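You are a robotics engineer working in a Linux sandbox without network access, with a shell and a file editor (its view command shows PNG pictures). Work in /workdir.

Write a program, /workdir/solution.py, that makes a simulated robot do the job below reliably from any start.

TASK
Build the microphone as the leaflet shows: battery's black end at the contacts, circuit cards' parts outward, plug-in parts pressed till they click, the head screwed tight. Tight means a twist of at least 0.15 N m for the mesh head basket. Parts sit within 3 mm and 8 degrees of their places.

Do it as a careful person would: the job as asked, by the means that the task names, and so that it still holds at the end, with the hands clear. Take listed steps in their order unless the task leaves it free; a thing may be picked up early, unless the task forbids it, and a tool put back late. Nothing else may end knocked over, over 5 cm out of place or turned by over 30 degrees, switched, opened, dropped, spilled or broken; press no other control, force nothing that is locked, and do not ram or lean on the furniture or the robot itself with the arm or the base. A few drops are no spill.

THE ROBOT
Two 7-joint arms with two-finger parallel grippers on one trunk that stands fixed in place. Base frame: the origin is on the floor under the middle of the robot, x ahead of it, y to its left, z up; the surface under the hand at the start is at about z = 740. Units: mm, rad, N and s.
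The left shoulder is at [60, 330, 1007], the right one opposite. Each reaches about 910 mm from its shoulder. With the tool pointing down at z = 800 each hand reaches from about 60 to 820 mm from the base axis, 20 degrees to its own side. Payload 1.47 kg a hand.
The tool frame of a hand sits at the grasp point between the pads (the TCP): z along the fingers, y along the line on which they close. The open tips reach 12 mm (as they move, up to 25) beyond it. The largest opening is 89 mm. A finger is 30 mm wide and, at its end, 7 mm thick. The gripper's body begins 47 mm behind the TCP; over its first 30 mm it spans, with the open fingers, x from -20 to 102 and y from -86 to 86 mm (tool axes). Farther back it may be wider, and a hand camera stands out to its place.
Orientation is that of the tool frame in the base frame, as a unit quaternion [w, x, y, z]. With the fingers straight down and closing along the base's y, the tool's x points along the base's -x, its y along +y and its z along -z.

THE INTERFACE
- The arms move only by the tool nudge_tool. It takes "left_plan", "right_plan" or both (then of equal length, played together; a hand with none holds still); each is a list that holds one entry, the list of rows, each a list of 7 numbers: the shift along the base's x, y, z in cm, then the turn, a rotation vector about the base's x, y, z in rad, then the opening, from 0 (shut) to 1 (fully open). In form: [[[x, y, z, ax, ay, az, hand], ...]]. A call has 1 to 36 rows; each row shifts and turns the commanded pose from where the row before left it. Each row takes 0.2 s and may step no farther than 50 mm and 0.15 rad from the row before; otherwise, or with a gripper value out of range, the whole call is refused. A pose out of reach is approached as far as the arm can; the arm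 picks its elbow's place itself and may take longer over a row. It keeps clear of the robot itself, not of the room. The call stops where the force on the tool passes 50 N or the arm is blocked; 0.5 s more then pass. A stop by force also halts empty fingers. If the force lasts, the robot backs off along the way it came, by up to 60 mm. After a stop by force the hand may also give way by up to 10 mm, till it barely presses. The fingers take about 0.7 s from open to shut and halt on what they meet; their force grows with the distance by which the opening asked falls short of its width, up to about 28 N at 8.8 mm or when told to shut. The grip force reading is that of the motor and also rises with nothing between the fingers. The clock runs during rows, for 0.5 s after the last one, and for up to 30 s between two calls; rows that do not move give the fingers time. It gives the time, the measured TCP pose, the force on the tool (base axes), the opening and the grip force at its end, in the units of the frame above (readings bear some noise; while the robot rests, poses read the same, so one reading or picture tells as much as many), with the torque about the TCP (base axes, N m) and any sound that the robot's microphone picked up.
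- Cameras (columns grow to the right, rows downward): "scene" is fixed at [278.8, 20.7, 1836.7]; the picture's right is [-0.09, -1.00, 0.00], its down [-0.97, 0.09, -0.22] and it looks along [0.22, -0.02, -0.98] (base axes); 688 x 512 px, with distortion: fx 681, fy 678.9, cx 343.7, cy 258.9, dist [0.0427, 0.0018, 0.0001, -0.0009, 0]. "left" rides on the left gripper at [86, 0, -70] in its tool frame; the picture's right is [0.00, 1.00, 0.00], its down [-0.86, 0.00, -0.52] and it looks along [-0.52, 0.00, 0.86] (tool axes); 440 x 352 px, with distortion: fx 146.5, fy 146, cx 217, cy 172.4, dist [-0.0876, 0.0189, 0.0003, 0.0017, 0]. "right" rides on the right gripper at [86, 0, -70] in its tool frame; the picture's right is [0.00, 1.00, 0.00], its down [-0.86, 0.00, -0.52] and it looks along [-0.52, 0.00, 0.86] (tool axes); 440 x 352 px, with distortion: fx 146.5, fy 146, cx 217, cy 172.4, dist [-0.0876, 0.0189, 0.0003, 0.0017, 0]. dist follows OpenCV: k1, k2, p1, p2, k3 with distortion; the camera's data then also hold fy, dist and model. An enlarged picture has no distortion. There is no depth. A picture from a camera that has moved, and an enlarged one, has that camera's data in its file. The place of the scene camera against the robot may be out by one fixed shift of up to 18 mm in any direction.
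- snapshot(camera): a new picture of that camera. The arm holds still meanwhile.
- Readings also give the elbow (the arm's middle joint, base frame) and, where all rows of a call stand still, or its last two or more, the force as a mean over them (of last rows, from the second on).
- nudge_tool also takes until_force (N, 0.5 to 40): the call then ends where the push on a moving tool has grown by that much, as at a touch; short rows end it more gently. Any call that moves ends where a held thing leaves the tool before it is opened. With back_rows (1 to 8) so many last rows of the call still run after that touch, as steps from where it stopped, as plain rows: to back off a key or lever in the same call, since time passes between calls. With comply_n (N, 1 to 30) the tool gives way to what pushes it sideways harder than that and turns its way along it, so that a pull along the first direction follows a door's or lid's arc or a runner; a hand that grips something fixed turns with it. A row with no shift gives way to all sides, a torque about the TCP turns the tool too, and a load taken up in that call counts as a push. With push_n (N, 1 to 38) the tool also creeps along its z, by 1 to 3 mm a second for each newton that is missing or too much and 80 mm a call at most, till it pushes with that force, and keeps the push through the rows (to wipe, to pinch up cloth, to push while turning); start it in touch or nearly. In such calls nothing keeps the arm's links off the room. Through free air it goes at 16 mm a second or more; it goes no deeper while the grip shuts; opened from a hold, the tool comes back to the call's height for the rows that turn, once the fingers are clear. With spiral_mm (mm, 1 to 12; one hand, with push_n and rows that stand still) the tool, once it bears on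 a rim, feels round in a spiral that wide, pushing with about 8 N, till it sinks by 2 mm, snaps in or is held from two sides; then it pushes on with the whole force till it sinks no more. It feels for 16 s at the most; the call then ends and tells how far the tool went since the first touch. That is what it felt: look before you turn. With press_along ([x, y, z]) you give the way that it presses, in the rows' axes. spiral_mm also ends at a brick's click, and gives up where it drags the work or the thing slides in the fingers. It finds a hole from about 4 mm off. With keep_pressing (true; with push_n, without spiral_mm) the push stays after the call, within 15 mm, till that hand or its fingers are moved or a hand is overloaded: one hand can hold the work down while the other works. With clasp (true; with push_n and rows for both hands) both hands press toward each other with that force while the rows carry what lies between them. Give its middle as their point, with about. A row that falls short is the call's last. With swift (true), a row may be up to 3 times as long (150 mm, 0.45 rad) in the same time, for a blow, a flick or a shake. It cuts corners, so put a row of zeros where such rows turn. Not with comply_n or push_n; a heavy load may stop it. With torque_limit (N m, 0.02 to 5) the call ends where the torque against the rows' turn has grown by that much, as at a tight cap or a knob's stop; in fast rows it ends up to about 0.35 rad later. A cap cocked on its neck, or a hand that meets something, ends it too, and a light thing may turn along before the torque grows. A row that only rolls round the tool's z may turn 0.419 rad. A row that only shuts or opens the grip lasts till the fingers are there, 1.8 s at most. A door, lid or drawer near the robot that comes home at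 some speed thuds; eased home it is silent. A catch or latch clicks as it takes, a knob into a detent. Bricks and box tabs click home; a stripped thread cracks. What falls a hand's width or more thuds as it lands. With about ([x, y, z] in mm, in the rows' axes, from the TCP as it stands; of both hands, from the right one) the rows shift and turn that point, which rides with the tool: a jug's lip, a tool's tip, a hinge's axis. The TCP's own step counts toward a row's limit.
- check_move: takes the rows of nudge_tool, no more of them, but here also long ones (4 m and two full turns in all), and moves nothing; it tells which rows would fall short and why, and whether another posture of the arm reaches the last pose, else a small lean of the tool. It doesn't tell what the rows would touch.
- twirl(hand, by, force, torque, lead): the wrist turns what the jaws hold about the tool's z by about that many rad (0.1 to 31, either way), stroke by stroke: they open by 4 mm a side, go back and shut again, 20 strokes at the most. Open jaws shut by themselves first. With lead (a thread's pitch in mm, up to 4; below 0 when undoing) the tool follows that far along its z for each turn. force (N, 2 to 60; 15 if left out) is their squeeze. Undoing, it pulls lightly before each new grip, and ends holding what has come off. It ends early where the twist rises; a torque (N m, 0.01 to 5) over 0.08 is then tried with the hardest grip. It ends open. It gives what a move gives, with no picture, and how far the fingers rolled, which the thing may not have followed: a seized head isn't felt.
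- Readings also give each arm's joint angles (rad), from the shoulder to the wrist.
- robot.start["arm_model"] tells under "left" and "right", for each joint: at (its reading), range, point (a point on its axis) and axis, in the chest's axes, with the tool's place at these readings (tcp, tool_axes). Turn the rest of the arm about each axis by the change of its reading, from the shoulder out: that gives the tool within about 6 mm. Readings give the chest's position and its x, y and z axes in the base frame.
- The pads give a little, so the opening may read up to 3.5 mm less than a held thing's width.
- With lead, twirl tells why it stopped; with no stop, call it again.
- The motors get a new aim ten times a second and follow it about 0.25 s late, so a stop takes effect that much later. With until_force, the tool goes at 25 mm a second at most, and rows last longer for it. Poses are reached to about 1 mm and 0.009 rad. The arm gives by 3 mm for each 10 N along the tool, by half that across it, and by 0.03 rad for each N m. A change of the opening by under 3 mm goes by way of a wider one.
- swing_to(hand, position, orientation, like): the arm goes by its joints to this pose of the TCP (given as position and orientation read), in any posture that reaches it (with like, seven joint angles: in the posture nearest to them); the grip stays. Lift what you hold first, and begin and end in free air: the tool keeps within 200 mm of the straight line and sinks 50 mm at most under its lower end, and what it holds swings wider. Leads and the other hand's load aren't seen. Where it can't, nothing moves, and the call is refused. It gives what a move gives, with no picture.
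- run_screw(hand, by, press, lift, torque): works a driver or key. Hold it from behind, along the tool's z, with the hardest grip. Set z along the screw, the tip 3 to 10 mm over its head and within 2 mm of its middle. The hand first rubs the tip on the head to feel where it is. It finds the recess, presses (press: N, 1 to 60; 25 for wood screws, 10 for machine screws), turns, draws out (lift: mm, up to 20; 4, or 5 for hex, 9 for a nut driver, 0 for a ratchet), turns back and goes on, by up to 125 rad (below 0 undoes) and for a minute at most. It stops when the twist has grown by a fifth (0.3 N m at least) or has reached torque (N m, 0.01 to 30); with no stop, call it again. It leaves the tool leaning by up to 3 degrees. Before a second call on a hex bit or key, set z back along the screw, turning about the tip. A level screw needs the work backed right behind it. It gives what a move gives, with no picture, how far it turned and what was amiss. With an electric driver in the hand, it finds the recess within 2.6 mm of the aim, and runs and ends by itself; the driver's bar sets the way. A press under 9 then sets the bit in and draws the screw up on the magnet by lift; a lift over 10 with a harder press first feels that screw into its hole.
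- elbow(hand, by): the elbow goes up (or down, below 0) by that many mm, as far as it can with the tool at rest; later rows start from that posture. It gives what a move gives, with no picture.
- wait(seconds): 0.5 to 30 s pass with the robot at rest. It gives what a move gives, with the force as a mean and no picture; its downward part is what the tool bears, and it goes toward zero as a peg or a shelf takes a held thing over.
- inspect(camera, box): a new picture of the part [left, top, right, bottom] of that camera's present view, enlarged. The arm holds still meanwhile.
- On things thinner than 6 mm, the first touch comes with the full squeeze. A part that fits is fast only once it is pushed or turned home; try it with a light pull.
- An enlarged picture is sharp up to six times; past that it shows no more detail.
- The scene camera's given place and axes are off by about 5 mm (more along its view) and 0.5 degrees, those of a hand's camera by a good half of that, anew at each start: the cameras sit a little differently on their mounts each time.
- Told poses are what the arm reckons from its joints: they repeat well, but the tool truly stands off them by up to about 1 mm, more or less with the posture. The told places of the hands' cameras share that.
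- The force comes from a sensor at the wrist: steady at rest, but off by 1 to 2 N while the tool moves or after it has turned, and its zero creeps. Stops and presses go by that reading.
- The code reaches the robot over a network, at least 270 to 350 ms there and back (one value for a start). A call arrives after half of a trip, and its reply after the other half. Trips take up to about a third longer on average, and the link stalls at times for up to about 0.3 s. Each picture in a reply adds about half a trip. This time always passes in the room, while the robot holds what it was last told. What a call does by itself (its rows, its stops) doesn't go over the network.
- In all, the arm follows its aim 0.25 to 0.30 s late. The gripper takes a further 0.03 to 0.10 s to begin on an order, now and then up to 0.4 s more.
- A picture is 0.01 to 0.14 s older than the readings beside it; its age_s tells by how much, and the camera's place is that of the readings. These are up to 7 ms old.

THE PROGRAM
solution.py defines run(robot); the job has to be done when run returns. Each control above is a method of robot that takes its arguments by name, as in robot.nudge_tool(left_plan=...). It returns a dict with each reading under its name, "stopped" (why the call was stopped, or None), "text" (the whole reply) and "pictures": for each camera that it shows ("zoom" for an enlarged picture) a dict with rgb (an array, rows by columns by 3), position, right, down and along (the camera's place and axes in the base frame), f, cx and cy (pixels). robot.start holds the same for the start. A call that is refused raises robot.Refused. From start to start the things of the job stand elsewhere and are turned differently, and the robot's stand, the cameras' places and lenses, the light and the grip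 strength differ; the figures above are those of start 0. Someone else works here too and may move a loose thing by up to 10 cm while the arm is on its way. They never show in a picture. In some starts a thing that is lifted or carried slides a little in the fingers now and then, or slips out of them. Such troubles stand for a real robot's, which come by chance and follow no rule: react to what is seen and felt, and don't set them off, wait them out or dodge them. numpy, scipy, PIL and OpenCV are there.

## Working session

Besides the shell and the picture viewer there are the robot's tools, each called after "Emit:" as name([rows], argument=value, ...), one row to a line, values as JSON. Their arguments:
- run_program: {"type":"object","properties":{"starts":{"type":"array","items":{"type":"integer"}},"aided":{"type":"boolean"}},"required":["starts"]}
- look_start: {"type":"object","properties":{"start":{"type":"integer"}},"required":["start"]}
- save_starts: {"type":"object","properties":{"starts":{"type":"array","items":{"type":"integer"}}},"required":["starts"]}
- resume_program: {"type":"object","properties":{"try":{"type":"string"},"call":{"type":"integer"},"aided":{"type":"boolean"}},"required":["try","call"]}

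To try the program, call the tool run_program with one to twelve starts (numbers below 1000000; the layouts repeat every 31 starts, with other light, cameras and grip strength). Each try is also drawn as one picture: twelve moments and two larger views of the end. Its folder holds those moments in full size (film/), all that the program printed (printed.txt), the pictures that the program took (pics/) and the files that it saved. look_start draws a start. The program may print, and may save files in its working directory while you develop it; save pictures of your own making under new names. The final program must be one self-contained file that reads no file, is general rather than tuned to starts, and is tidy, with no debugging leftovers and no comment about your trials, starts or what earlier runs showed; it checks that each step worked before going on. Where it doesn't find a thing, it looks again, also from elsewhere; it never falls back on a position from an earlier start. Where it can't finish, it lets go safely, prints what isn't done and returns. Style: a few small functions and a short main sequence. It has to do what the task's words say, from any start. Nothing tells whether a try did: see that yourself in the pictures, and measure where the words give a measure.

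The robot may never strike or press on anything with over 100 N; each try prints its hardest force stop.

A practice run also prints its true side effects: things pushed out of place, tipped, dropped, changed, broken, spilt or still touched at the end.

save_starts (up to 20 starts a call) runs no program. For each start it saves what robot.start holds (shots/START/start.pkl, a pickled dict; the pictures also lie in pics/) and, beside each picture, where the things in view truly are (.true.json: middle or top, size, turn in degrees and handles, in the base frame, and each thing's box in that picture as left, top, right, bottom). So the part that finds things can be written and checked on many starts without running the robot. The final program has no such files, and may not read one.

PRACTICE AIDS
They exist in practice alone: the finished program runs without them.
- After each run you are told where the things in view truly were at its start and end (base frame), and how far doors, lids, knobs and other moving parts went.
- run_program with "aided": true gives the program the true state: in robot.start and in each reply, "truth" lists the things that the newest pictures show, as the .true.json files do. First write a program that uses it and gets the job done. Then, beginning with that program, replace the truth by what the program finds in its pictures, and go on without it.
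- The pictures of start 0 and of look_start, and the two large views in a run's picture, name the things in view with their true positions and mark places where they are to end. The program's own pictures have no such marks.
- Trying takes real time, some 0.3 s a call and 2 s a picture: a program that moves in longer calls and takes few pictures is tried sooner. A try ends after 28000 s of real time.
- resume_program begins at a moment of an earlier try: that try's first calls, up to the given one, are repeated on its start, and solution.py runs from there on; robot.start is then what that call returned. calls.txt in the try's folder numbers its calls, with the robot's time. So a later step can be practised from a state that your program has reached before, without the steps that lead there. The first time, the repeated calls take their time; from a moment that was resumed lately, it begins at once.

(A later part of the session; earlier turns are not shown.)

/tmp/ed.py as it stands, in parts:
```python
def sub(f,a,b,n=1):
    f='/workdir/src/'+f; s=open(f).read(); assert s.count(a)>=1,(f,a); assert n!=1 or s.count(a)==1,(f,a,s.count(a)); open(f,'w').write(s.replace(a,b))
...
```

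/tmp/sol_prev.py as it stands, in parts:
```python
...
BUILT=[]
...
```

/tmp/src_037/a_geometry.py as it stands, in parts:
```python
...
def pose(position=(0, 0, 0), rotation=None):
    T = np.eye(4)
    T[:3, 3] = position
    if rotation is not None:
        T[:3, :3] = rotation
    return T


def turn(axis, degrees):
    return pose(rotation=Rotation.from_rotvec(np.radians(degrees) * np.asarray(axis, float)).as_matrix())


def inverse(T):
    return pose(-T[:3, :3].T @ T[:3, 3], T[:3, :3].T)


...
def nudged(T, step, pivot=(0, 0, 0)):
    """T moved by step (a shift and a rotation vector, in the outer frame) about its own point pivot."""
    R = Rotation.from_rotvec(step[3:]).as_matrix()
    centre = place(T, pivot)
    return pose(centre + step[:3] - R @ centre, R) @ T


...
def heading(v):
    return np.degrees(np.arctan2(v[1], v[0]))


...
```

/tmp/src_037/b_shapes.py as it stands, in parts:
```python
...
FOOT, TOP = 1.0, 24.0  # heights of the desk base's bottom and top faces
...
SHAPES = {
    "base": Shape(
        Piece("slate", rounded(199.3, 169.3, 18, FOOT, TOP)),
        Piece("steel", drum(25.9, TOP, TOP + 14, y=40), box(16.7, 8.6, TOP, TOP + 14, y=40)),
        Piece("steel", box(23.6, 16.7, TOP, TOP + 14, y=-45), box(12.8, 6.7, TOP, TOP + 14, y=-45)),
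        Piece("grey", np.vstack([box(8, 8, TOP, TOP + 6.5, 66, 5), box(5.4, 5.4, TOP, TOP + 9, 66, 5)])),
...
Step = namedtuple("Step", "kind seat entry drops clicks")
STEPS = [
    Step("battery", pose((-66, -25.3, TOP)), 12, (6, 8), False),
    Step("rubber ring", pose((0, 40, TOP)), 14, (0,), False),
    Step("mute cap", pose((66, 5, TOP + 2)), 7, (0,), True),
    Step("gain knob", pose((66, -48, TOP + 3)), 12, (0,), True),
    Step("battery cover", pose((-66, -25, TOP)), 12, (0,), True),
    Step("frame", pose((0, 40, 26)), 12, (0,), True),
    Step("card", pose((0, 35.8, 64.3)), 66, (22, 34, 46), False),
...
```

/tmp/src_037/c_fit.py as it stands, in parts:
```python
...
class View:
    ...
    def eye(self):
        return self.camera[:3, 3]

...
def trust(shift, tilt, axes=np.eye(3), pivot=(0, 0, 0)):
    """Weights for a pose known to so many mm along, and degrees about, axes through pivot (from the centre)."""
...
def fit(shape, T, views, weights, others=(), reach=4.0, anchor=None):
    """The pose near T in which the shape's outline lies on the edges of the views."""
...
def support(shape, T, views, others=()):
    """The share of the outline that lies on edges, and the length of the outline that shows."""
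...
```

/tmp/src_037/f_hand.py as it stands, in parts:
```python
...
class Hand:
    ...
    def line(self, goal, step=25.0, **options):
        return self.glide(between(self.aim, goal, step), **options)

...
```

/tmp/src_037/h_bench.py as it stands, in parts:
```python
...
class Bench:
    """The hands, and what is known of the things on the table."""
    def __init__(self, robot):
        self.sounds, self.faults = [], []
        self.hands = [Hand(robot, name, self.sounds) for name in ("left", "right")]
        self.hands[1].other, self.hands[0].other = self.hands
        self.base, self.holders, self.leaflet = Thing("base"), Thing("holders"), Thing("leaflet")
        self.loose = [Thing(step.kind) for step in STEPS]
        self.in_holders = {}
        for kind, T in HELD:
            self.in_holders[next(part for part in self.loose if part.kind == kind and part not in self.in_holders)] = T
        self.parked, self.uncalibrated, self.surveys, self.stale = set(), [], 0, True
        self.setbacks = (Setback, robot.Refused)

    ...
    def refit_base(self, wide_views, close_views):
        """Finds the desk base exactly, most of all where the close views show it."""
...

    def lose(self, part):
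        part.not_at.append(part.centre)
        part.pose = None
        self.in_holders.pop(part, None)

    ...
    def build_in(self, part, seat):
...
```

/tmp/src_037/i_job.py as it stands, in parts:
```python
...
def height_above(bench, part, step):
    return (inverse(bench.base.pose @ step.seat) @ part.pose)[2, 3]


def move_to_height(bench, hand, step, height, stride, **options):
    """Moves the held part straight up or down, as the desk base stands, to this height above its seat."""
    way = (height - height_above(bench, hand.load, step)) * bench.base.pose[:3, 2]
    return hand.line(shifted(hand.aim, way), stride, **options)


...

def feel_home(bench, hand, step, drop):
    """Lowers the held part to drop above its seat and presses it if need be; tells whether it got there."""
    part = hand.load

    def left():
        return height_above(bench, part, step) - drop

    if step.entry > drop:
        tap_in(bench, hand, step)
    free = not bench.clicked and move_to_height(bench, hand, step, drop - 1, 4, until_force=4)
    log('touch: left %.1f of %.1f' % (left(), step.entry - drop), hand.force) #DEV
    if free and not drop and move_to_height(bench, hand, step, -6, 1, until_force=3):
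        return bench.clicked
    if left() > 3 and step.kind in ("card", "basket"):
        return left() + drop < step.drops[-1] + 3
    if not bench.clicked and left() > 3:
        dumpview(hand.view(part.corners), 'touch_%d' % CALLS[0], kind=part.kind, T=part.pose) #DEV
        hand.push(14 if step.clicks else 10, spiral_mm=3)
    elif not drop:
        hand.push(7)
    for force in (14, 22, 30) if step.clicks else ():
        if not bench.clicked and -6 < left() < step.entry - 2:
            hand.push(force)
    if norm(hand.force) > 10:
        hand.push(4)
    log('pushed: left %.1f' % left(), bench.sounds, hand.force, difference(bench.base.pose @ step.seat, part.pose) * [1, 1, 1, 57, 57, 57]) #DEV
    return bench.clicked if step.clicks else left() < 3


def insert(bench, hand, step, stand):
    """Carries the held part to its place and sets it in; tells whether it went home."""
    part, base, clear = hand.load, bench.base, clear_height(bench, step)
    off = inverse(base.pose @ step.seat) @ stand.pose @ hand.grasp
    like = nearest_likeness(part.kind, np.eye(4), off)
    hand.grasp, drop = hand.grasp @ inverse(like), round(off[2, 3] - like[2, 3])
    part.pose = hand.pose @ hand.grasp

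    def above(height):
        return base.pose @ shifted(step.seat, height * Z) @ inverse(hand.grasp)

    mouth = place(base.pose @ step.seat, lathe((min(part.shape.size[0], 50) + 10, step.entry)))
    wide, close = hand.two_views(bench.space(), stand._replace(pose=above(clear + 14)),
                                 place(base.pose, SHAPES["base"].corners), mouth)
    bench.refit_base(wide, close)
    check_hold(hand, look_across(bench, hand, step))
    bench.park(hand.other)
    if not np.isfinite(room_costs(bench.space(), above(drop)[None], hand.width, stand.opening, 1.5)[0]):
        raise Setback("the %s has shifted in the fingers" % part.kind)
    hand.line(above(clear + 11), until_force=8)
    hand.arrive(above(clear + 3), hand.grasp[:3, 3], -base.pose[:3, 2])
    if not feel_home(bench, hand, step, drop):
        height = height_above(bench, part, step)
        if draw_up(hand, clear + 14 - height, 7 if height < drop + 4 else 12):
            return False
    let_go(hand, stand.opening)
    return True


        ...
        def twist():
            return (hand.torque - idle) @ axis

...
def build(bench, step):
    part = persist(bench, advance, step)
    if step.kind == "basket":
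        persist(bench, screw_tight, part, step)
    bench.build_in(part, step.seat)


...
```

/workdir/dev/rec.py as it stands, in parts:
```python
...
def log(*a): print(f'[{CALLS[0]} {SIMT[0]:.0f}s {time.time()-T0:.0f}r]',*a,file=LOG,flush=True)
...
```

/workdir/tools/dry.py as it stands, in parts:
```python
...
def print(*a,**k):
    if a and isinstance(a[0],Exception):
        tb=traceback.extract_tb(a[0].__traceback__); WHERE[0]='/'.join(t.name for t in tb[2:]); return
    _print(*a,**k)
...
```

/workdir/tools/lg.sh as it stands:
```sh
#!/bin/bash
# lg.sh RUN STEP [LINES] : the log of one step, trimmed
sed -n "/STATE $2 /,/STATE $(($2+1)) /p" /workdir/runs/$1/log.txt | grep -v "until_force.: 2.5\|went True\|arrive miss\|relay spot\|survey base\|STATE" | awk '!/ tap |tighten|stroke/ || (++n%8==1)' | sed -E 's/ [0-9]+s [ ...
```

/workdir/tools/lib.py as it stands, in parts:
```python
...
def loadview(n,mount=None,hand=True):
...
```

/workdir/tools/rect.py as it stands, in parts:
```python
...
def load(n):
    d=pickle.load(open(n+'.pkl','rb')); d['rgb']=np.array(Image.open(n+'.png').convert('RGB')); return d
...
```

View /workdir/view/a.png

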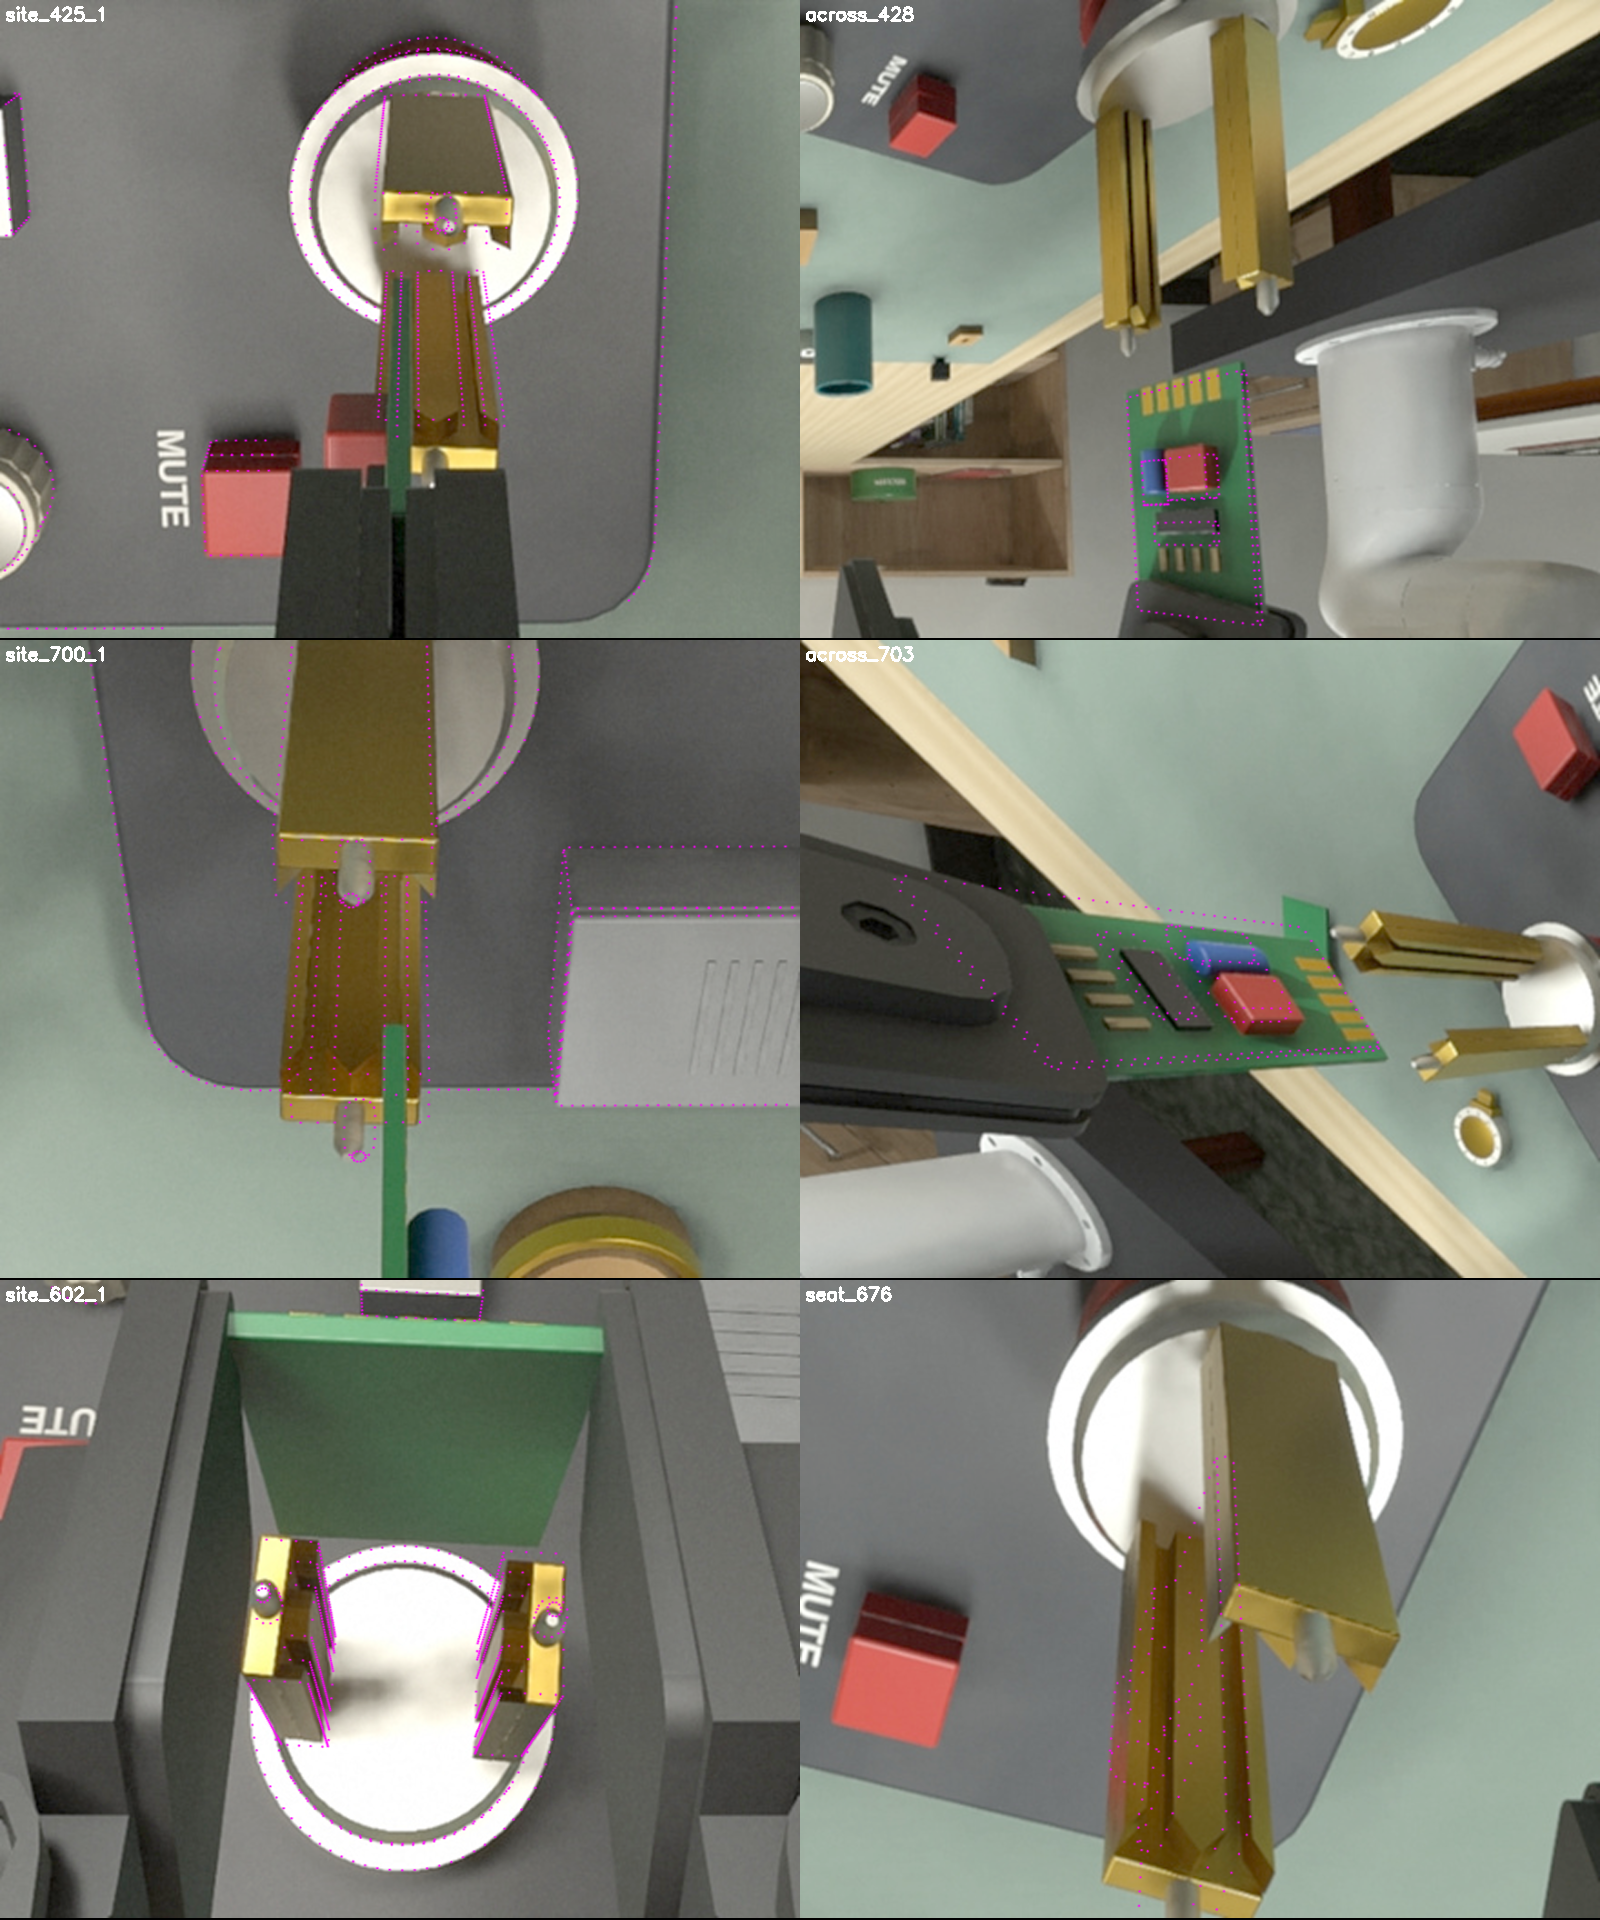

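```bash
cd /workdir && export OMP_NUM_THREADS=1 OPENBLAS_NUM_THREADS=1; grep -n "^def fit(" -A32 src/c_fit.py; grep -n "^def trust" -A8 src/c_fit.py; grep -n "dumpview.*site" src/h_bench.py | cut -c1-260; cat > tools/twist.py <<'EOF'
__name__='x'
import sys; args=sys.argv[1:]; sys.argv=['x']
exec(open('/workdir/tools/det.py').read())
F=SHAPES['frame']; seat=STEPS[5].seat
for run in sorted(glob.glob('runs/03[3467]_start*')):
    out=[]; tr=None
    for f in sorted(glob.glob(run+'/site_*_1.pkl'),key=lambda f:int(f.split('_')[-2])):
        d=pickle.load(open(f,'rb'))
        if len(d['built']) not in (6,7): continue
        v=loadview(f[:-4]); T0=d['T']@seat
        th=d.get('truth') or {}
        if 'microphone frame' in th and 'microphone desk base' in th: tr=(th['microphone frame'][0]['turn']-th['microphone desk base'][0]['turn']+90)%180-90
        oth=[(SHAPES[k],d['T']@s) for k,s in d['built'][6:]]
        fits=[fit(F,T0@turn(Z,a),[v],trust(0.4,(0.15,0.15,3)),oth,1.0) for a in (-3,0,3)]
        sup=[support(F,T,[v],oth)[0] for T in fits]; T=fits[np.argmax(sup)]; dd=inverse(T0)@T
        out.append('%d:%.1f(%.2f/%.2f)'%(len(d['built']),heading(dd[:3,0]),max(sup),support(F,T0,[v],oth)[0]))
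    print(run[5:],'true',None if tr is None else round(tr,1),*out,flush=True)
EOF
time python3 tools/twist.py
```

```text
139:def fit(shape, T, views, weights, others=(), reach=4.0, anchor=None):
140-    """The pose near T in which the shape's outline lies on the edges of the views."""
141-    anchor = T if anchor is None else anchor
142-    for width, spreads in edge_stages(views, place(T, shape.centre), reach):
143-        matches = [match_edges(view, shape, T, others, width) for view in views]
144-        pull = np.r_[difference(T, anchor, shape.centre), 0]
145-        T = nudged(T, solve_step(matches, spreads, block_diag(weights, SIZE_WEIGHT), pull)[:6], shape.centre)
146-    return T
147-
148-
149-def support(shape, T, views, others=()):
150-    """The share of the outline that lies on edges, and the length of the outline that shows."""
151-    found = total = 0.0
152-    for view in views:
153-        spread = max(0.35, 0.8 / view.scale(place(T, shape.centre)))
154-        offsets, clarity, lengths, _ = match_edges(view, shape, T, others, 2.5 * spread)
155-        found += lengths @ (clarity * np.exp(-0.5 * (offsets / spread) ** 2)).max(axis=1, initial=0)
156-        total += lengths.sum()
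157-    return found / max(total, 1.0), total
158-
159-
160-def fit_mount(shape, T, views, fingers):
161-    """The shape's pose, and the step (in the tool's axes) that corrects the camera that took all these views.
162-
163-    The fingers are seen too, and the arm's told pose may be off a little in each view.
164-    """
165-    anchor, given, count = T, [view.camera for view in views], len(views)
166-    steps = np.zeros((count + 1, 6))
167-    weights = block_diag(trust((20, 20, 0.8), (0.4, 0.4, 5)), SIZE_WEIGHT, trust(3, 0.35), *[trust(0.5, 0.05)] * count)
168-    coarse, fine = edge_stages(views, T[:3, 3], 8.0), edge_stages(views, T[:3, 3], 2.0)
169-    for stage, (width, spreads) in enumerate(coarse + fine):
170-        matches = []
171-        for k, view in enumerate(views):
94:def trust(shift, tilt, axes=np.eye(3), pivot=(0, 0, 0)):
95-    """Weights for a pose known to so many mm along, and degrees about, axes through pivot (from the centre)."""
96-    weights, lever = np.zeros((6, 6)), np.eye(6)
97-    lever[:3, 3:] = np.cross(np.eye(3), pivot).T
98-    weights[:3, :3] = axes @ np.diag(np.ones(3) / np.square(shift)) @ axes.T
99-    weights[3:, 3:] = axes @ np.diag(np.ones(3) / np.square(np.radians(tilt))) @ axes.T
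100-    return lever.T @ weights @ lever
101-
102-
199:        for v in close_views: dumpview(v, 'site_%d_%d' % (CALLS[0], close_views.index(v)), T=exact, blockers=[b[1] for b in v.blockers], built=BUILT[:]) #DEVTraceback (most recent call last):
  File "/workdir/tools/twist.py", line 12, in <module>
    if 'microphone frame' in th and 'microphone desk base' in th: tr=(th['microphone frame'][0]['turn']-th['microphone desk base'][0]['turn']+90)%180-90
                                                                      ~~~~~~~~~~~~~~~~~~~~~~~~~^^^^^^^^
KeyError: 'turn'

real	0m1.478s
user	0m1.367s
sys	0m0.085s
```

```bash
cd /workdir && export OMP_NUM_THREADS=1 OPENBLAS_NUM_THREADS=1; python3 - <<'EOF'
import pickle,glob
d=pickle.load(open(sorted(glob.glob('runs/033_start31/site_*_1.pkl'))[3],'rb')); print(d['truth']['microphone frame'])
EOF
grep -n "^def loadview" -A10 tools/surv.py | cut -c1-220
```

```text
[{'name': 'microphone frame', 'centre': [473.0, 184.0, 771.0], 'size': [48.0, 48.0, 112.0], 'yaw': -78.0, 'tilt': 93, 'foot_top_z': [740.0, 802.0]}]
```

```bash
cd /workdir && export OMP_NUM_THREADS=1 OPENBLAS_NUM_THREADS=1; sed -i "s/\['turn'\]/['yaw']/g" tools/twist.py; time python3 tools/twist.py
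```

```text
033_start31 true 0.0 6:0.2(0.77/0.69) 7:-0.0(0.78/0.63)
033_start35 true 0.0 6:-0.2(0.78/0.76) 7:-0.0(0.78/0.75)
033_start36 true 1.0 6:1.7(0.70/0.51) 7:1.1(0.68/0.60)
033_start42 true -1.0 6:-3.0(0.81/0.00) 7:-0.1(0.79/0.66)
033_start52 true 0.0 6:-0.0(0.62/0.50) 7:-0.0(0.69/0.65)
033_start55 true 0.0 6:-0.2(0.76/0.75) 7:-0.8(0.81/0.76)
034_start34 true 0.0 6:0.3(0.74/0.72) 7:0.6(0.75/0.60)
034_start35 true 0.0 6:0.4(0.78/0.77) 7:0.4(0.79/0.76)
034_start36 true 1.0 6:1.3(0.78/0.58) 7:1.1(0.64/0.59)
034_start43 true 0.0 6:-0.4(0.76/0.73) 7:-0.3(0.75/0.66)
034_start44 true 0.0 6:3.0(0.04/0.00) 7:-0.0(0.71/0.63)
034_start48 true 1.0 6:0.3(0.73/0.68) 7:0.2(0.81/0.75)
036_start25 true None 6:-0.6(0.71/0.63) 7:-0.4(0.78/0.74)
036_start26 true None 6:0.3(0.78/0.72) 7:0.5(0.79/0.67)
036_start27 true None 6:-0.3(0.73/0.68) 7:-0.8(0.74/0.66)
036_start28 true None 6:0.1(0.75/0.73) 7:0.2(0.82/0.71)
036_start29 true None 6:0.2(0.77/0.75) 7:0.3(0.77/0.72)
036_start30 true None
037_start33 true None 6:-3.0(0.77/0.54) 6:-3.2(0.74/0.62) 6:-2.7(0.77/0.59) 6:-2.8(0.77/0.65) 6:-3.1(0.75/0.61) 6:-3.0(0.73/0.61) 6:-2.9(0.74/0.40) 6:-3.0(0.73/0.44) 6:-2.8(0.76/0.42)
037_start38 true None 6:-3.0(0.00/0.00) 7:-0.3(0.79/0.64)
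037_start40 true None 6:-0.0(0.63/0.46) 7:-1.2(0.84/0.53)
037_start46 true None 6:0.3(0.72/0.55) 7:0.3(0.69/0.58)
037_start47 true None 6:-0.0(0.72/0.66) 7:1.0(0.86/0.71)
037_start49 true None 6:-0.1(0.78/0.73) 7:0.1(0.81/0.77)
037_start61 true None 6:-0.4(0.75/0.72) 7:-0.1(0.74/0.69)
real	0m5.108s
user	0m4.777s
sys	0m0.119s
```

```bash
cd /workdir && export OMP_NUM_THREADS=1 OPENBLAS_NUM_THREADS=1; python3 - <<'EOF'
s=open('tools/twist.py').read()
s=s.replace("fits=[fit(F,T0@turn(Z,a),[v],trust(0.4,(0.15,0.15,3)),oth,1.0) for a in (-3,0,3)]","V=[loadview(f[:-5]+'0'),v]; fits=[fit(F,T0,V,trust(0.4,(0.15,0.15,2)),(),2.0)]")
s=s.replace("max(sup),support(F,T0,[v],oth)[0]","*support(F,T,V)").replace("%.2f/%.2f","%.2f/%.0f")
open('tools/twist.py','w').write(s)
EOF
python3 tools/twist.py; grep -n "def line" -A22 src/f_hand.py; grep -n "def glide" -A24 src/f_hand.py; grep -n "^def nudged" -A8 src/a_geometry.py; sed -n 172,180p src/b_shapes.py
```

```text
033_start31 true 0.0 6:0.2(0.76/1044) 7:-0.0(0.76/1042)
033_start35 true 0.0 6:-0.2(0.79/1013) 7:0.0(0.79/1048)
033_start36 true 1.0 6:1.3(0.70/1113) 7:1.2(0.55/1257)
033_start42 true -1.0 6:-0.1(0.83/606) 7:-0.2(0.75/1078)
033_start52 true 0.0 6:-0.1(0.64/1165) 7:-0.1(0.68/778)
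033_start55 true 0.0 6:-0.1(0.79/1039) 7:0.1(0.80/916)
034_start34 true 0.0 6:0.4(0.51/1007) 7:0.3(0.68/1009)
034_start35 true 0.0 6:0.3(0.80/1004) 7:0.5(0.77/1050)
034_start36 true 1.0 6:0.8(0.68/963) 7:1.2(0.54/1316)
034_start43 true 0.0 6:-0.5(0.78/1011) 7:-0.4(0.75/1020)
034_start44 true 0.0 6:0.1(0.79/601) 7:0.2(0.68/720)
034_start48 true 1.0 6:0.2(0.74/1006) 7:0.4(0.78/1001)
036_start25 true None 6:-0.4(0.59/1004) 7:-0.4(0.77/1058)
036_start26 true None 6:0.4(0.70/1006) 7:0.4(0.75/998)
036_start27 true None 6:-0.2(0.68/1025) 7:-0.4(0.72/1018)
036_start28 true None 6:0.3(0.72/1018) 7:0.1(0.79/1038)
036_start29 true None 6:0.4(0.74/1027) 7:0.3(0.73/1020)
036_start30 true None
037_start33 true None 6:-3.1(0.70/1045) 6:-2.9(0.77/1058) 6:-2.4(0.69/1061) 6:-2.7(0.76/1156) 6:-2.9(0.72/1154) 6:-2.8(0.71/1175) 6:-2.9(0.79/1035) 6:-3.0(0.72/1034) 6:-2.9(0.78/1041)
037_start38 true None 6:0.2(0.75/622) 7:0.3(0.64/839)
037_start40 true None 6:-0.0(0.63/1209) 7:-0.3(0.72/841)
037_start46 true None 6:0.4(0.72/1038) 7:0.3(0.70/1056)
037_start47 true None 6:-0.2(0.66/996) 7:0.1(0.76/856)
037_start49 true None 6:0.1(0.70/1013) 7:0.2(0.74/1060)
037_start61 true None 6:-0.2(0.75/1032) 7:-0.1(0.64/1035)
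112:    def line(self, goal, step=25.0, **options):
113-        return self.glide(between(self.aim, goal, step), **options)
114-
115-    def arrive(self, goal, point, way):
116-        """Comes to goal from 8 mm back along way, so that this point of the tool is off by little across it."""
117-        offset = np.zeros(3)
118-        for _ in range(4):
119-            poses = between(self.aim, shifted(goal, offset - 8 * way), 12) + [shifted(goal, offset)]
120-            if not self.glide(poses, until_force=8):
121-                raise Setback("the %s hand did not get to its place: %s" % (self.name, self.stopped))
122-            miss = place(goal, point) - place(self.pose, point)
123-            miss -= way * (miss @ way)
124-            log('   arrive miss', miss) #DEV
125-            if norm(miss) < 0.35:
126-                break
127-            offset += miss
128-
129-    def push(self, force, **options):
130-        """Presses straight down."""
131-        self.glide([self.aim] * 8, push_n=float(force), press_along=[0, 0, -1], **options)
132-        log('   push', force, options, self.force) #DEV
133-        self.aim = self.pose
134-
92:    def glide(self, poses, **options):
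93-        """Moves through these poses; tells whether the last one was reached without a stop."""
94-        for first in range(0, len(poses), 36):
95-            chunk, rows = poses[first:first + 36], []
96-            for A, B in zip([self.aim, *chunk], chunk):
97-                change = difference(A, B)
98-                rows.append([*map(float, change[:3] / 10), *map(float, change[3:]), float(self.asked / WIDE)])
99-            self.note(self.robot.nudge_tool(**{self.name + "_plan": [rows]}, **options))
100-            miss = difference(self.pose, chunk[-1])
101-            self.aim = self.pose if self.stopped or norm(miss[:3]) > 2 or norm(miss[3:]) > 0.02 else chunk[-1]
102-            if self.load and ("left the tool" in self.stopped or self.opening < max(self.width - 6, 0.9)):
103-                part, self.load = self.load, None
104-                part.lost_at, part.pose = part.centre, None
105-                self.grip(self.width + 4)
106-                raise Setback("the %s slipped out of the fingers" % part.kind)
107-            if self.stopped or norm(miss[:3]) > 8 or norm(miss[3:]) > 0.06:
108-                log('   short', miss, self.joints) if not self.stopped else 0 #DEV
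109-                return False
110-        return True
111-
112-    def line(self, goal, step=25.0, **options):
113-        return self.glide(between(self.aim, goal, step), **options)
114-
115-    def arrive(self, goal, point, way):
116-        """Comes to goal from 8 mm back along way, so that this point of the tool is off by little across it."""
50:def nudged(T, step, pivot=(0, 0, 0)):
51-    """T moved by step (a shift and a rotation vector, in the outer frame) about its own point pivot."""
52-    R = Rotation.from_rotvec(step[3:]).as_matrix()
53-    centre = place(T, pivot)
54-    return pose(centre + step[:3] - R @ centre, R) @ T
55-
56-
57-def difference(A, B, pivot=(0, 0, 0)):
58-    """The step that nudges A to B."""
# A step of the leaflet: the part, its place on the base, how far above that it first touches, how
# far above it the fingers may let go (the least first), and whether it clicks.
Step = namedtuple("Step", "kind seat entry drops clicks")

STEPS = [
    Step("battery", pose((-66, -25.3, TOP)), 12, (6, 8), False),
    Step("rubber ring", pose((0, 40, TOP)), 14, (0,), False),
    Step("mute cap", pose((66, 5, TOP + 2)), 7, (0,), True),
    Step("gain knob", pose((66, -48, TOP + 3)), 12, (0,), True),
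```

```bash
cd /workdir && cat > /tmp/e6.py <<'EOF'
exec(open('/tmp/ed.py').read())
sub('b_shapes.py','''STEPS = [
''','''FRAME_SEAT = pose((0, 40, 26))
STEPS = [
''')
sub('b_shapes.py','Step("frame", pose((0, 40, 26)),','Step("frame", FRAME_SEAT,')
sub('h_bench.py','''        self.setbacks = (Setback''','''        self.frame_turn = np.eye(4)
        self.setbacks = (Setback''')
sub('h_bench.py','''    def lose(self, part):''','''    def gauge_frame(self, views):
        """Finds by how much the frame stands turned in its socket."""
        T = self.base.pose @ FRAME_SEAT
        seen = fit(SHAPES["frame"], T, views, trust(0.4, (0.15, 0.15, 2)), reach=2.0)
        self.frame_turn = FRAME_SEAT @ turn(Z, heading((inverse(T) @ seen)[:3, 0])) @ inverse(FRAME_SEAT)
        log('frame turn %.1f' % heading(self.frame_turn[:3, 0])) #DEV

    def true_seat(self, step):
        """A step's seat; what the frame carries is turned along with it."""
        return self.frame_turn @ step.seat if step.seat[2, 3] > FRAME_SEAT[2, 3] else step.seat

    def lose(self, part):''')
sub('i_job.py','''    bench.refit_base(wide, close)
''','''    bench.refit_base(wide, close)
    if part.kind == "card":
        bench.gauge_frame(wide + close)
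    step = step._replace(seat=bench.true_seat(step))
''')
sub('i_job.py','bench.build_in(part, step.seat)','bench.build_in(part, bench.true_seat(step))')
sub('i_job.py','''def feel_home(bench''','''def wriggle_in(bench, hand, step):
    """Turns a card that sticks in the mouth of its grooves a little either way; tells whether it then slid on."""
    for degrees in (2, -4, 6, -8):
        rise = step.entry - 1.5 - height_above(bench, hand.load, step)
        if not 0 < rise < 8:
            return False
        hand.line(nudged(hand.aim, np.r_[rise * Z, np.radians(degrees) * Z], hand.grasp[:3, 3]), 2, until_force=4)
        log('wriggle', degrees, '%.1f' % rise, hand.force) #DEV
        if move_to_height(bench, hand, step, step.entry - 11, 0.7, until_force=3):
            return True
    return False


def feel_home(bench''')
sub('i_job.py','''    log('touch: left''','''    if not free and step.kind == "card" and wriggle_in(bench, hand, step):
        free = move_to_height(bench, hand, step, drop - 1, 4, until_force=4)
    log('touch: left''')
EOF
python3 /tmp/e6.py; grep -n "^TOP\|TOP =" src/*.py; sed -n 176,195p src/b_shapes.py; grep -n "def load_state" -A16 dev/rec.py | cut -c1-200; grep -n "def two_views" -A16 src/f_hand.py
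```

```text
src/b_shapes.py:16:FOOT, TOP = 1.0, 24.0  # heights of the desk base's bottom and top faces
FRAME_SEAT = pose((0, 40, 26))
STEPS = [
    Step("battery", pose((-66, -25.3, TOP)), 12, (6, 8), False),
    Step("rubber ring", pose((0, 40, TOP)), 14, (0,), False),
    Step("mute cap", pose((66, 5, TOP + 2)), 7, (0,), True),
    Step("gain knob", pose((66, -48, TOP + 3)), 12, (0,), True),
    Step("battery cover", pose((-66, -25, TOP)), 12, (0,), True),
    Step("frame", FRAME_SEAT, 12, (0,), True),
    Step("card", pose((0, 35.8, 64.3)), 66, (22, 34, 46), False),
    Step("card", pose((0, 44.2, 64.3)) @ turn(Z, 180), 66, (22, 34, 46), False),
    Step("tube", pose((0, 40, 58.2)), 76, (0,), False),
    Step("deck", pose((0, 40, 130)), 8, (0,), True),
    Step("saddle", pose((0, 40, 136)), 8, (0,), True),
    Step("capsule", pose((0, 40, 154)), 7, (0,), True),
    Step("brass ring", pose((0, 40, 134)), 15, (2,), False),
    Step("basket", pose((0, 40, 142)), 7, (7,), False),
    Step("pop filter", pose((0, -45, 26)), 12, (0,), True),
]
65:def load_state(robot,path):
66-    d=pickle.load(open(path,'rb')); now=robot.start; START[0]=robot.start=d['start']; CALLS[0]=d['calls']
67-    b=Bench(robot); b.base.pose,b.holders.pose,b.leaflet.pose,b.surveys=d['base'],d['holders'],d['leaflet'],d['surveys']
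68-    b.loose=[Thing(k,T) for k,T,q in d['loose']]; b.parked=set()
69-    b.in_holders={b.loose[k]:T for k,T in d['held'].items()}
70-    for kind,seat in d['built']: t=Thing(kind); b.loose.append(t); b.build_in(t,seat)
71-    now=robot.wait(seconds=0.5)
72-    for h,e in zip(b.hands,d['hands']): h.__dict__.update(e); h.note(now)
73-    b.stale=False
74-    return b,d['step']
270:    def two_views(self, space, stand, *point_sets):
271-        """Views of each set of points, first from beside a stand and then from the stand itself."""
272-        options = np.array([stand.pose @ pose(shift) for shift in ASIDE] + [stand.pose])
273-        postures, ok = self.arm.solve(options, stand.joints)
274-        spheres = np.vstack([self.balls(), finger_balls(stand.opening)])
275-        free = np.flatnonzero(ok[:-1] & (space.gap(carried(options[:-1], spheres)) > 14))
276-        views = []
277-        for k in (*free[:1], -1):
278-            self.travel(space, options[k], postures[k])
279-            if not self.load and self.asked != stand.opening:
280-                self.grip(stand.opening)
281-            views.append([self.view(points) for points in point_sets])
282-        return list(zip(*views))
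283-
284-    def overview(self, low, high):
285-        """The table between two corners (x, y) as seen from here, pieced together from enlarged views."""
286-        eye, scale = (self.pose @ self.mount)[:3, 3], 1.6
```

```bash
cd /workdir && cat > /tmp/e7.py <<'EOF'
exec(open('/tmp/ed.py').read())
sub('h_bench.py','step.seat[2, 3] > FRAME_SEAT[2, 3]','step.seat[2, 3] > 2 * TOP')
EOF
python3 /tmp/e7.py; cat > dev/res33.py <<'EOF'
RESUME='/workdir/runs/037_start33/state_6.pkl'; UPTO=12
_g=Bench.gauge_frame
def _gauge(self,views):
    if len(BUILT)>6: _g(self,views)
Bench.gauge_frame=_gauge
EOF
./build.sh dev/exp2.py dev/res33.py; grep -h "STATE\|SETBACK\|=====\|lead " runs/037_start38/log.txt | cut -c1-110 | sed -n '1,70p'; W=150 tools/lg.sh 037_start38 13 40
```

```text
[87 98s 353r] STATE 0 at call 87
[87 98s 355r] ===== battery right 1.0 26.4 [ 0.   -9.69 10.76] lean 15 slope 15 46.4
[147 246s 470r] STATE 1 at call 147
[147 246s 473r] ===== rubber ring right 1.0 43.7 [0. 0. 4.] lean 0 slope 1 63.7
[183 312s 548r] STATE 2 at call 183
[183 312s 550r] ===== mute cap right 0.6 17.8 [ 0.   -0.02  7.32] lean 15 slope 15 37.8
[196 338s 571r] SETBACK the fingers did not close on the mute cap
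[196 338s 572r] ===== mute cap right 0.6 17.8 [ 0.   -0.02  7.32] lean 15 slope 15 37.8
[200 345s 580r] SETBACK the mute cap is not where it was seen
[237 360s 663r] ===== mute cap right 0.5 17.8 [0.  0.  5.5] lean 0 slope 6 37.8
[275 480s 758r] STATE 3 at call 275
[275 480s 760r] ===== gain knob right 1.8 25.3 [0.   0.05 5.8 ] lean 15 slope 6 45.3
[326 581s 858r] STATE 4 at call 326
[326 581s 859r] ===== battery cover left 6.1 63.6 [ 0.86 -0.   25.12] lean 60 slope 67 83.6
[332 605s 876r] ===== battery cover left 7.3 63.6 [-5.21  0.   28.62] lean 60 slope 69 83.6
[367 674s 937r] STATE 5 at call 367
[367 674s 940r] ===== frame right 0.9 16 [ 0.  0. 58.] lean 0 slope 0 36
[422 784s 1115r] STATE 6 at call 422
[422 784s 1117r] ===== card right 2.3 2 [-11.31   0.    56.2 ] lean 45 slope 45 22
[460 854s 1220r] STATE 7 at call 460
[460 854s 1221r] ===== card left 1.4 2 [ 5.85 -0.   54.99] lean 30 slope 30 22
[503 938s 1335r] STATE 8 at call 503
[503 938s 1336r] ===== tube right 0.7 48 [ 0.  0. 26.] lean 0 slope 12 68
[519 975s 1378r] SETBACK the tube slipped out of the fingers
[549 988s 1429r] ===== tube right 0.6 48 [ 0.  0. 26.] lean 0 slope 2 68
[555 1029s 1456r] ===== tube right 0.6 48 [ 0.  0. 26.] lean 0 slope 13 68
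[594 1105s 1564r] STATE 9 at call 594
[594 1105s 1566r] ===== deck left 1.7 43 [ 5.04 -0.   11.02] lean 30 slope 30 63
[631 1178s 1670r] STATE 10 at call 631
[631 1178s 1671r] ===== saddle right 0.9 13 [ 0.  -0.  17.5] lean 0 slope 0 33
[675 1273s 1820r] STATE 11 at call 675
[681 1312s 1906r] ===== capsule left 6.1 40 [-7.9   3.41 20.  ] lean 90 slope 30 60
[694 1364s 1974r] ===== put away capsule
[737 1420s 2053r] ===== capsule right 3.5 29.9 [ 0.    0.47 16.94] lean 75 slope 15 49.9
[774 1514s 2116r] STATE 12 at call 774
[774 1514s 2121r] ===== brass ring right 2.5 51.6 [0. 0. 2.] lean 0 slope 0 71.6
[815 1590s 2193r] STATE 13 at call 815
[815 1590s 2194r] ===== basket right 0.3 50.8 [ 0.   -4.21 19.79] lean 15 slope 15 70.8
[848 1657s 2262r] SETBACK the basket does not go in
[1136 2065s 3006r] STATE 14 at call 1136
[1136 2065s 3008r] ===== pop filter right 3.1 7.6 [ 7.48  2.72 73.87] lean 75 slope 75 27.6
[815] ===== basket right 0.3 50.8 [ 0. -4.21 19.79] lean 15 slope 15 70.8
[820] examine basket ['2994/0.47', '3160/0.50'] 11 sup 0.48 (778.9,-320.5,746.7) yaw 104.9 z(0.018,0.019,1.00) [ 2.76 -1.99 -6.72 -1.01 0.67 0.01]
[822] at part [ 0.64 -0.61 0.04] [ 0. -0.1 0.3]
[827] hold [0.61 0.57 0.57] 0.3 50.0 [-0.16 0.1 -1.15 0.41 1.45 -0.02]
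[833] refit base [0.52 0.62] [ 0.28 0.64 1.05 0.02 -0.19 0.09] [-0.42 -0.25 0.15] (703.8,-133.2,748.9) yaw 115.1 z(-0.001,-0.002,1.00)
[833] across 68 2.7 [160.68 -93.7 38.78]
[836] base across [ 0.99 -0.29 -0.04 -0.01 -0.22 0.15] [ 0.51 877.94]
[839] hold X [0.31 0.36 0.37] 0.3 50.0 [-1.22 0.06 13.08 0.63 -4.78 -0.01]
[846]  {'until_force': 4} {'stopped': 'row 11 (right hand): touch
[846] touch: left 13.8 of 0.0 [0.3 0.2 0.5]
[848] SETBACK the basket does not go in
[854] refit base [0.55 0.67] [ 0.45 0.37 -0.76 -0.04 -0.04 0.05] [-0.11 -0.12 0.23] (704.1,-132.9,748.3) yaw 115.0 z(-0.002,-0.001,1.00)
[854] across 33 3.0 [233.18 161.54 60.27]
[857] base across [ 0.37 -0.5 0.35 0.13 0.21 0.21] [ 0.58 826.43]
[860] hold X [0.41 0.49 0.51] 0.3 50.0 [-5.25 -0.03 11.78 -0.81 6.25 -1.77]
[865] touch: left -0.8 of 0.0 [ 0.1 0. -0.6]
[865] pushed: left -0.8 [] [ 0.1 0. -0.6] [ 0.24 -0.76 6.2 -0.02 0.13 -0.04]
[869] SEAT basket [0.75 0.73 0.74] [ 0.08 -0.44 6.36 0.4 0.14 0.02] 
[870] SEATED basket 
[870] screw plan 9.809663469035068e-06 right 0
[875] basket seen [-0.05 -0.73 3.28 -0. -0. 0. ] (0.7426850755575869, 750.6947746140847)
[881]  {'torque_limit': 0.13} {'stopped': 'row 14 (right hand): the torque grew by the amount asked
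[881] stroke 0 twist 0.090 [0.6 0.1 1.8] 50.8 row 14 (right hand): the torque grew by the amount asked; t
[892] tighten 10.4 0.040 [-0.2 0.3 0.1]
[900] tighten 20.8 0.050 [ 0. -0.1 0.2]
[908] tighten 31.2 0.070 [-0.2 0.1 0.4]
[915]  {'torque_limit': 0.13} {'stopped': 'row 14 (right hand): the torque grew by the amount asked
[921] tighten 3.9 0.030 [0.2 0.1 0.2]
[929] tighten 14.3 0.040 [ 0.1 -0.2 0.1]
[937] tighten 24.7 0.060 [ 0.1 -0.1 0.3]
[945] tighten 35.1 0.060 [ 0.3 -0.2 0.4]
[949]  {'torque_limit': 0.13} {'stopped': 'row 15 (right hand): the torque grew by the amount asked
[958] tighten 7.8 0.040 [-0.1 0. 0.1]
[966] tighten 18.2 0.040 [ 0.2 -0.4 0.2]
[974] tighten 28.6 0.060 [-0.1 -0.3 0.8]
[983]  {'torque_limit': 0.13} {'stopped': 'row 15 (right hand): the torque grew by the amount asked
[987] tighten 1.3 0.030 [2.4 1.2 0. ]
[995] tighten 11.7 0.040 [ 0.1 -0.2 0.1]
[1003] tighten 22.1 0.050 [-0.1 -1. 0.4]
[1011] tighten 32.5 0.070 [ 0. -0.9 0.5]
```

Emit:
resume_program(try="037_start33", call=403)

```text
start 33: the program ran to its end; ended at 1325 s after 249 calls; force stops 0; side effects: none; picture: runs/038_start33/film.png
truly, at the start (base frame, mm): microphone desk base middle [626.0, -28.0, 768.0], turned 73.0 degrees; rubber damping ring middle [390.0, 306.0, 747.0], turned 131.0 degrees; preamp circuit card middle [681.0, 250.0, 780.0], turned -90.0 degrees; preamp circuit card middle [681.0, 325.0, 780.0], turned -90.0 degrees; microphone body tube middle [616.0, 272.0, 785.0], turned 17.0 degrees; brass trim ring middle [585.0, -195.0, 765.0], turned -90.0 degrees; nine volt battery middle [490.0, 186.0, 758.0], turned 173.0 degrees; microphone frame middle [843.0, 217.0, 762.0], turned -82.0 degrees; capsule deck middle [631.0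, 348.0, 758.0], turned 85.0 degrees; capsule saddle middle [483.0, 393.0, 761.0], turned 7.0 degrees; microphone capsule middle [481.0, 15.0, 754.0], turned -68.0 degrees; mesh head basket middle [784.0, -200.0, 766.0], turned -95.0 degrees; battery cover middle [729.0, 359.0, 760.0], turned -14.0 degrees; gain knob middle [773.0, -110.0, 749.0], turned 88.0 degrees; mute button cap middle [556.0, -350.0, 756.0], turned -142.0 degrees; pop filter middle [645.0, -330.0, 850.0], turned -90.0 degrees
truly, at the end (base frame, mm): microphone desk base middle [626.0, -28.0, 768.0], turned 73.0 degrees; rubber damping ring middle [588.0, -15.0, 780.0], turned 99.0 degrees; preamp circuit card middle [595.0, -18.0, 844.0], turned 70.0 degrees; preamp circuit card middle [581.0, -14.0, 844.0], turned -111.0 degrees; microphone body tube middle [588.0, -16.0, 843.0], turned -35.0 degrees; brass trim ring middle [585.0, -195.0, 765.0], turned -90.0 degrees; nine volt battery middle [631.0, -98.0, 782.0], turned 73.0 degrees; microphone frame middle [588.0, -16.0, 831.0], turned -110.0 degrees; capsule deck middle [588.0, -16.0, 889.0], turned 70.0 degrees; capsule saddle middle [588.0, -16.0, 898.0], turned -110.0 degrees; microphone capsule middle [588.0, -16.0, 923.0], turned 69.0 degrees; mesh head basket middle [784.0, -200.0, 766.0], turned -95.0 degrees; battery cover middle [631.0, -98.0, 784.0], turned -107.0 degrees; gain knob middle [691.0, 21.0, 785.0], turned 87.0 degrees; mute button cap middle [641.0, 37.0, 783.0], turned 73.0 degrees; pop filter middle [645.0, -330.0, 850.0], turned -90.0 degrees
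done 12 calls 652 sim 1325.1 real 1067 cpu 49
```

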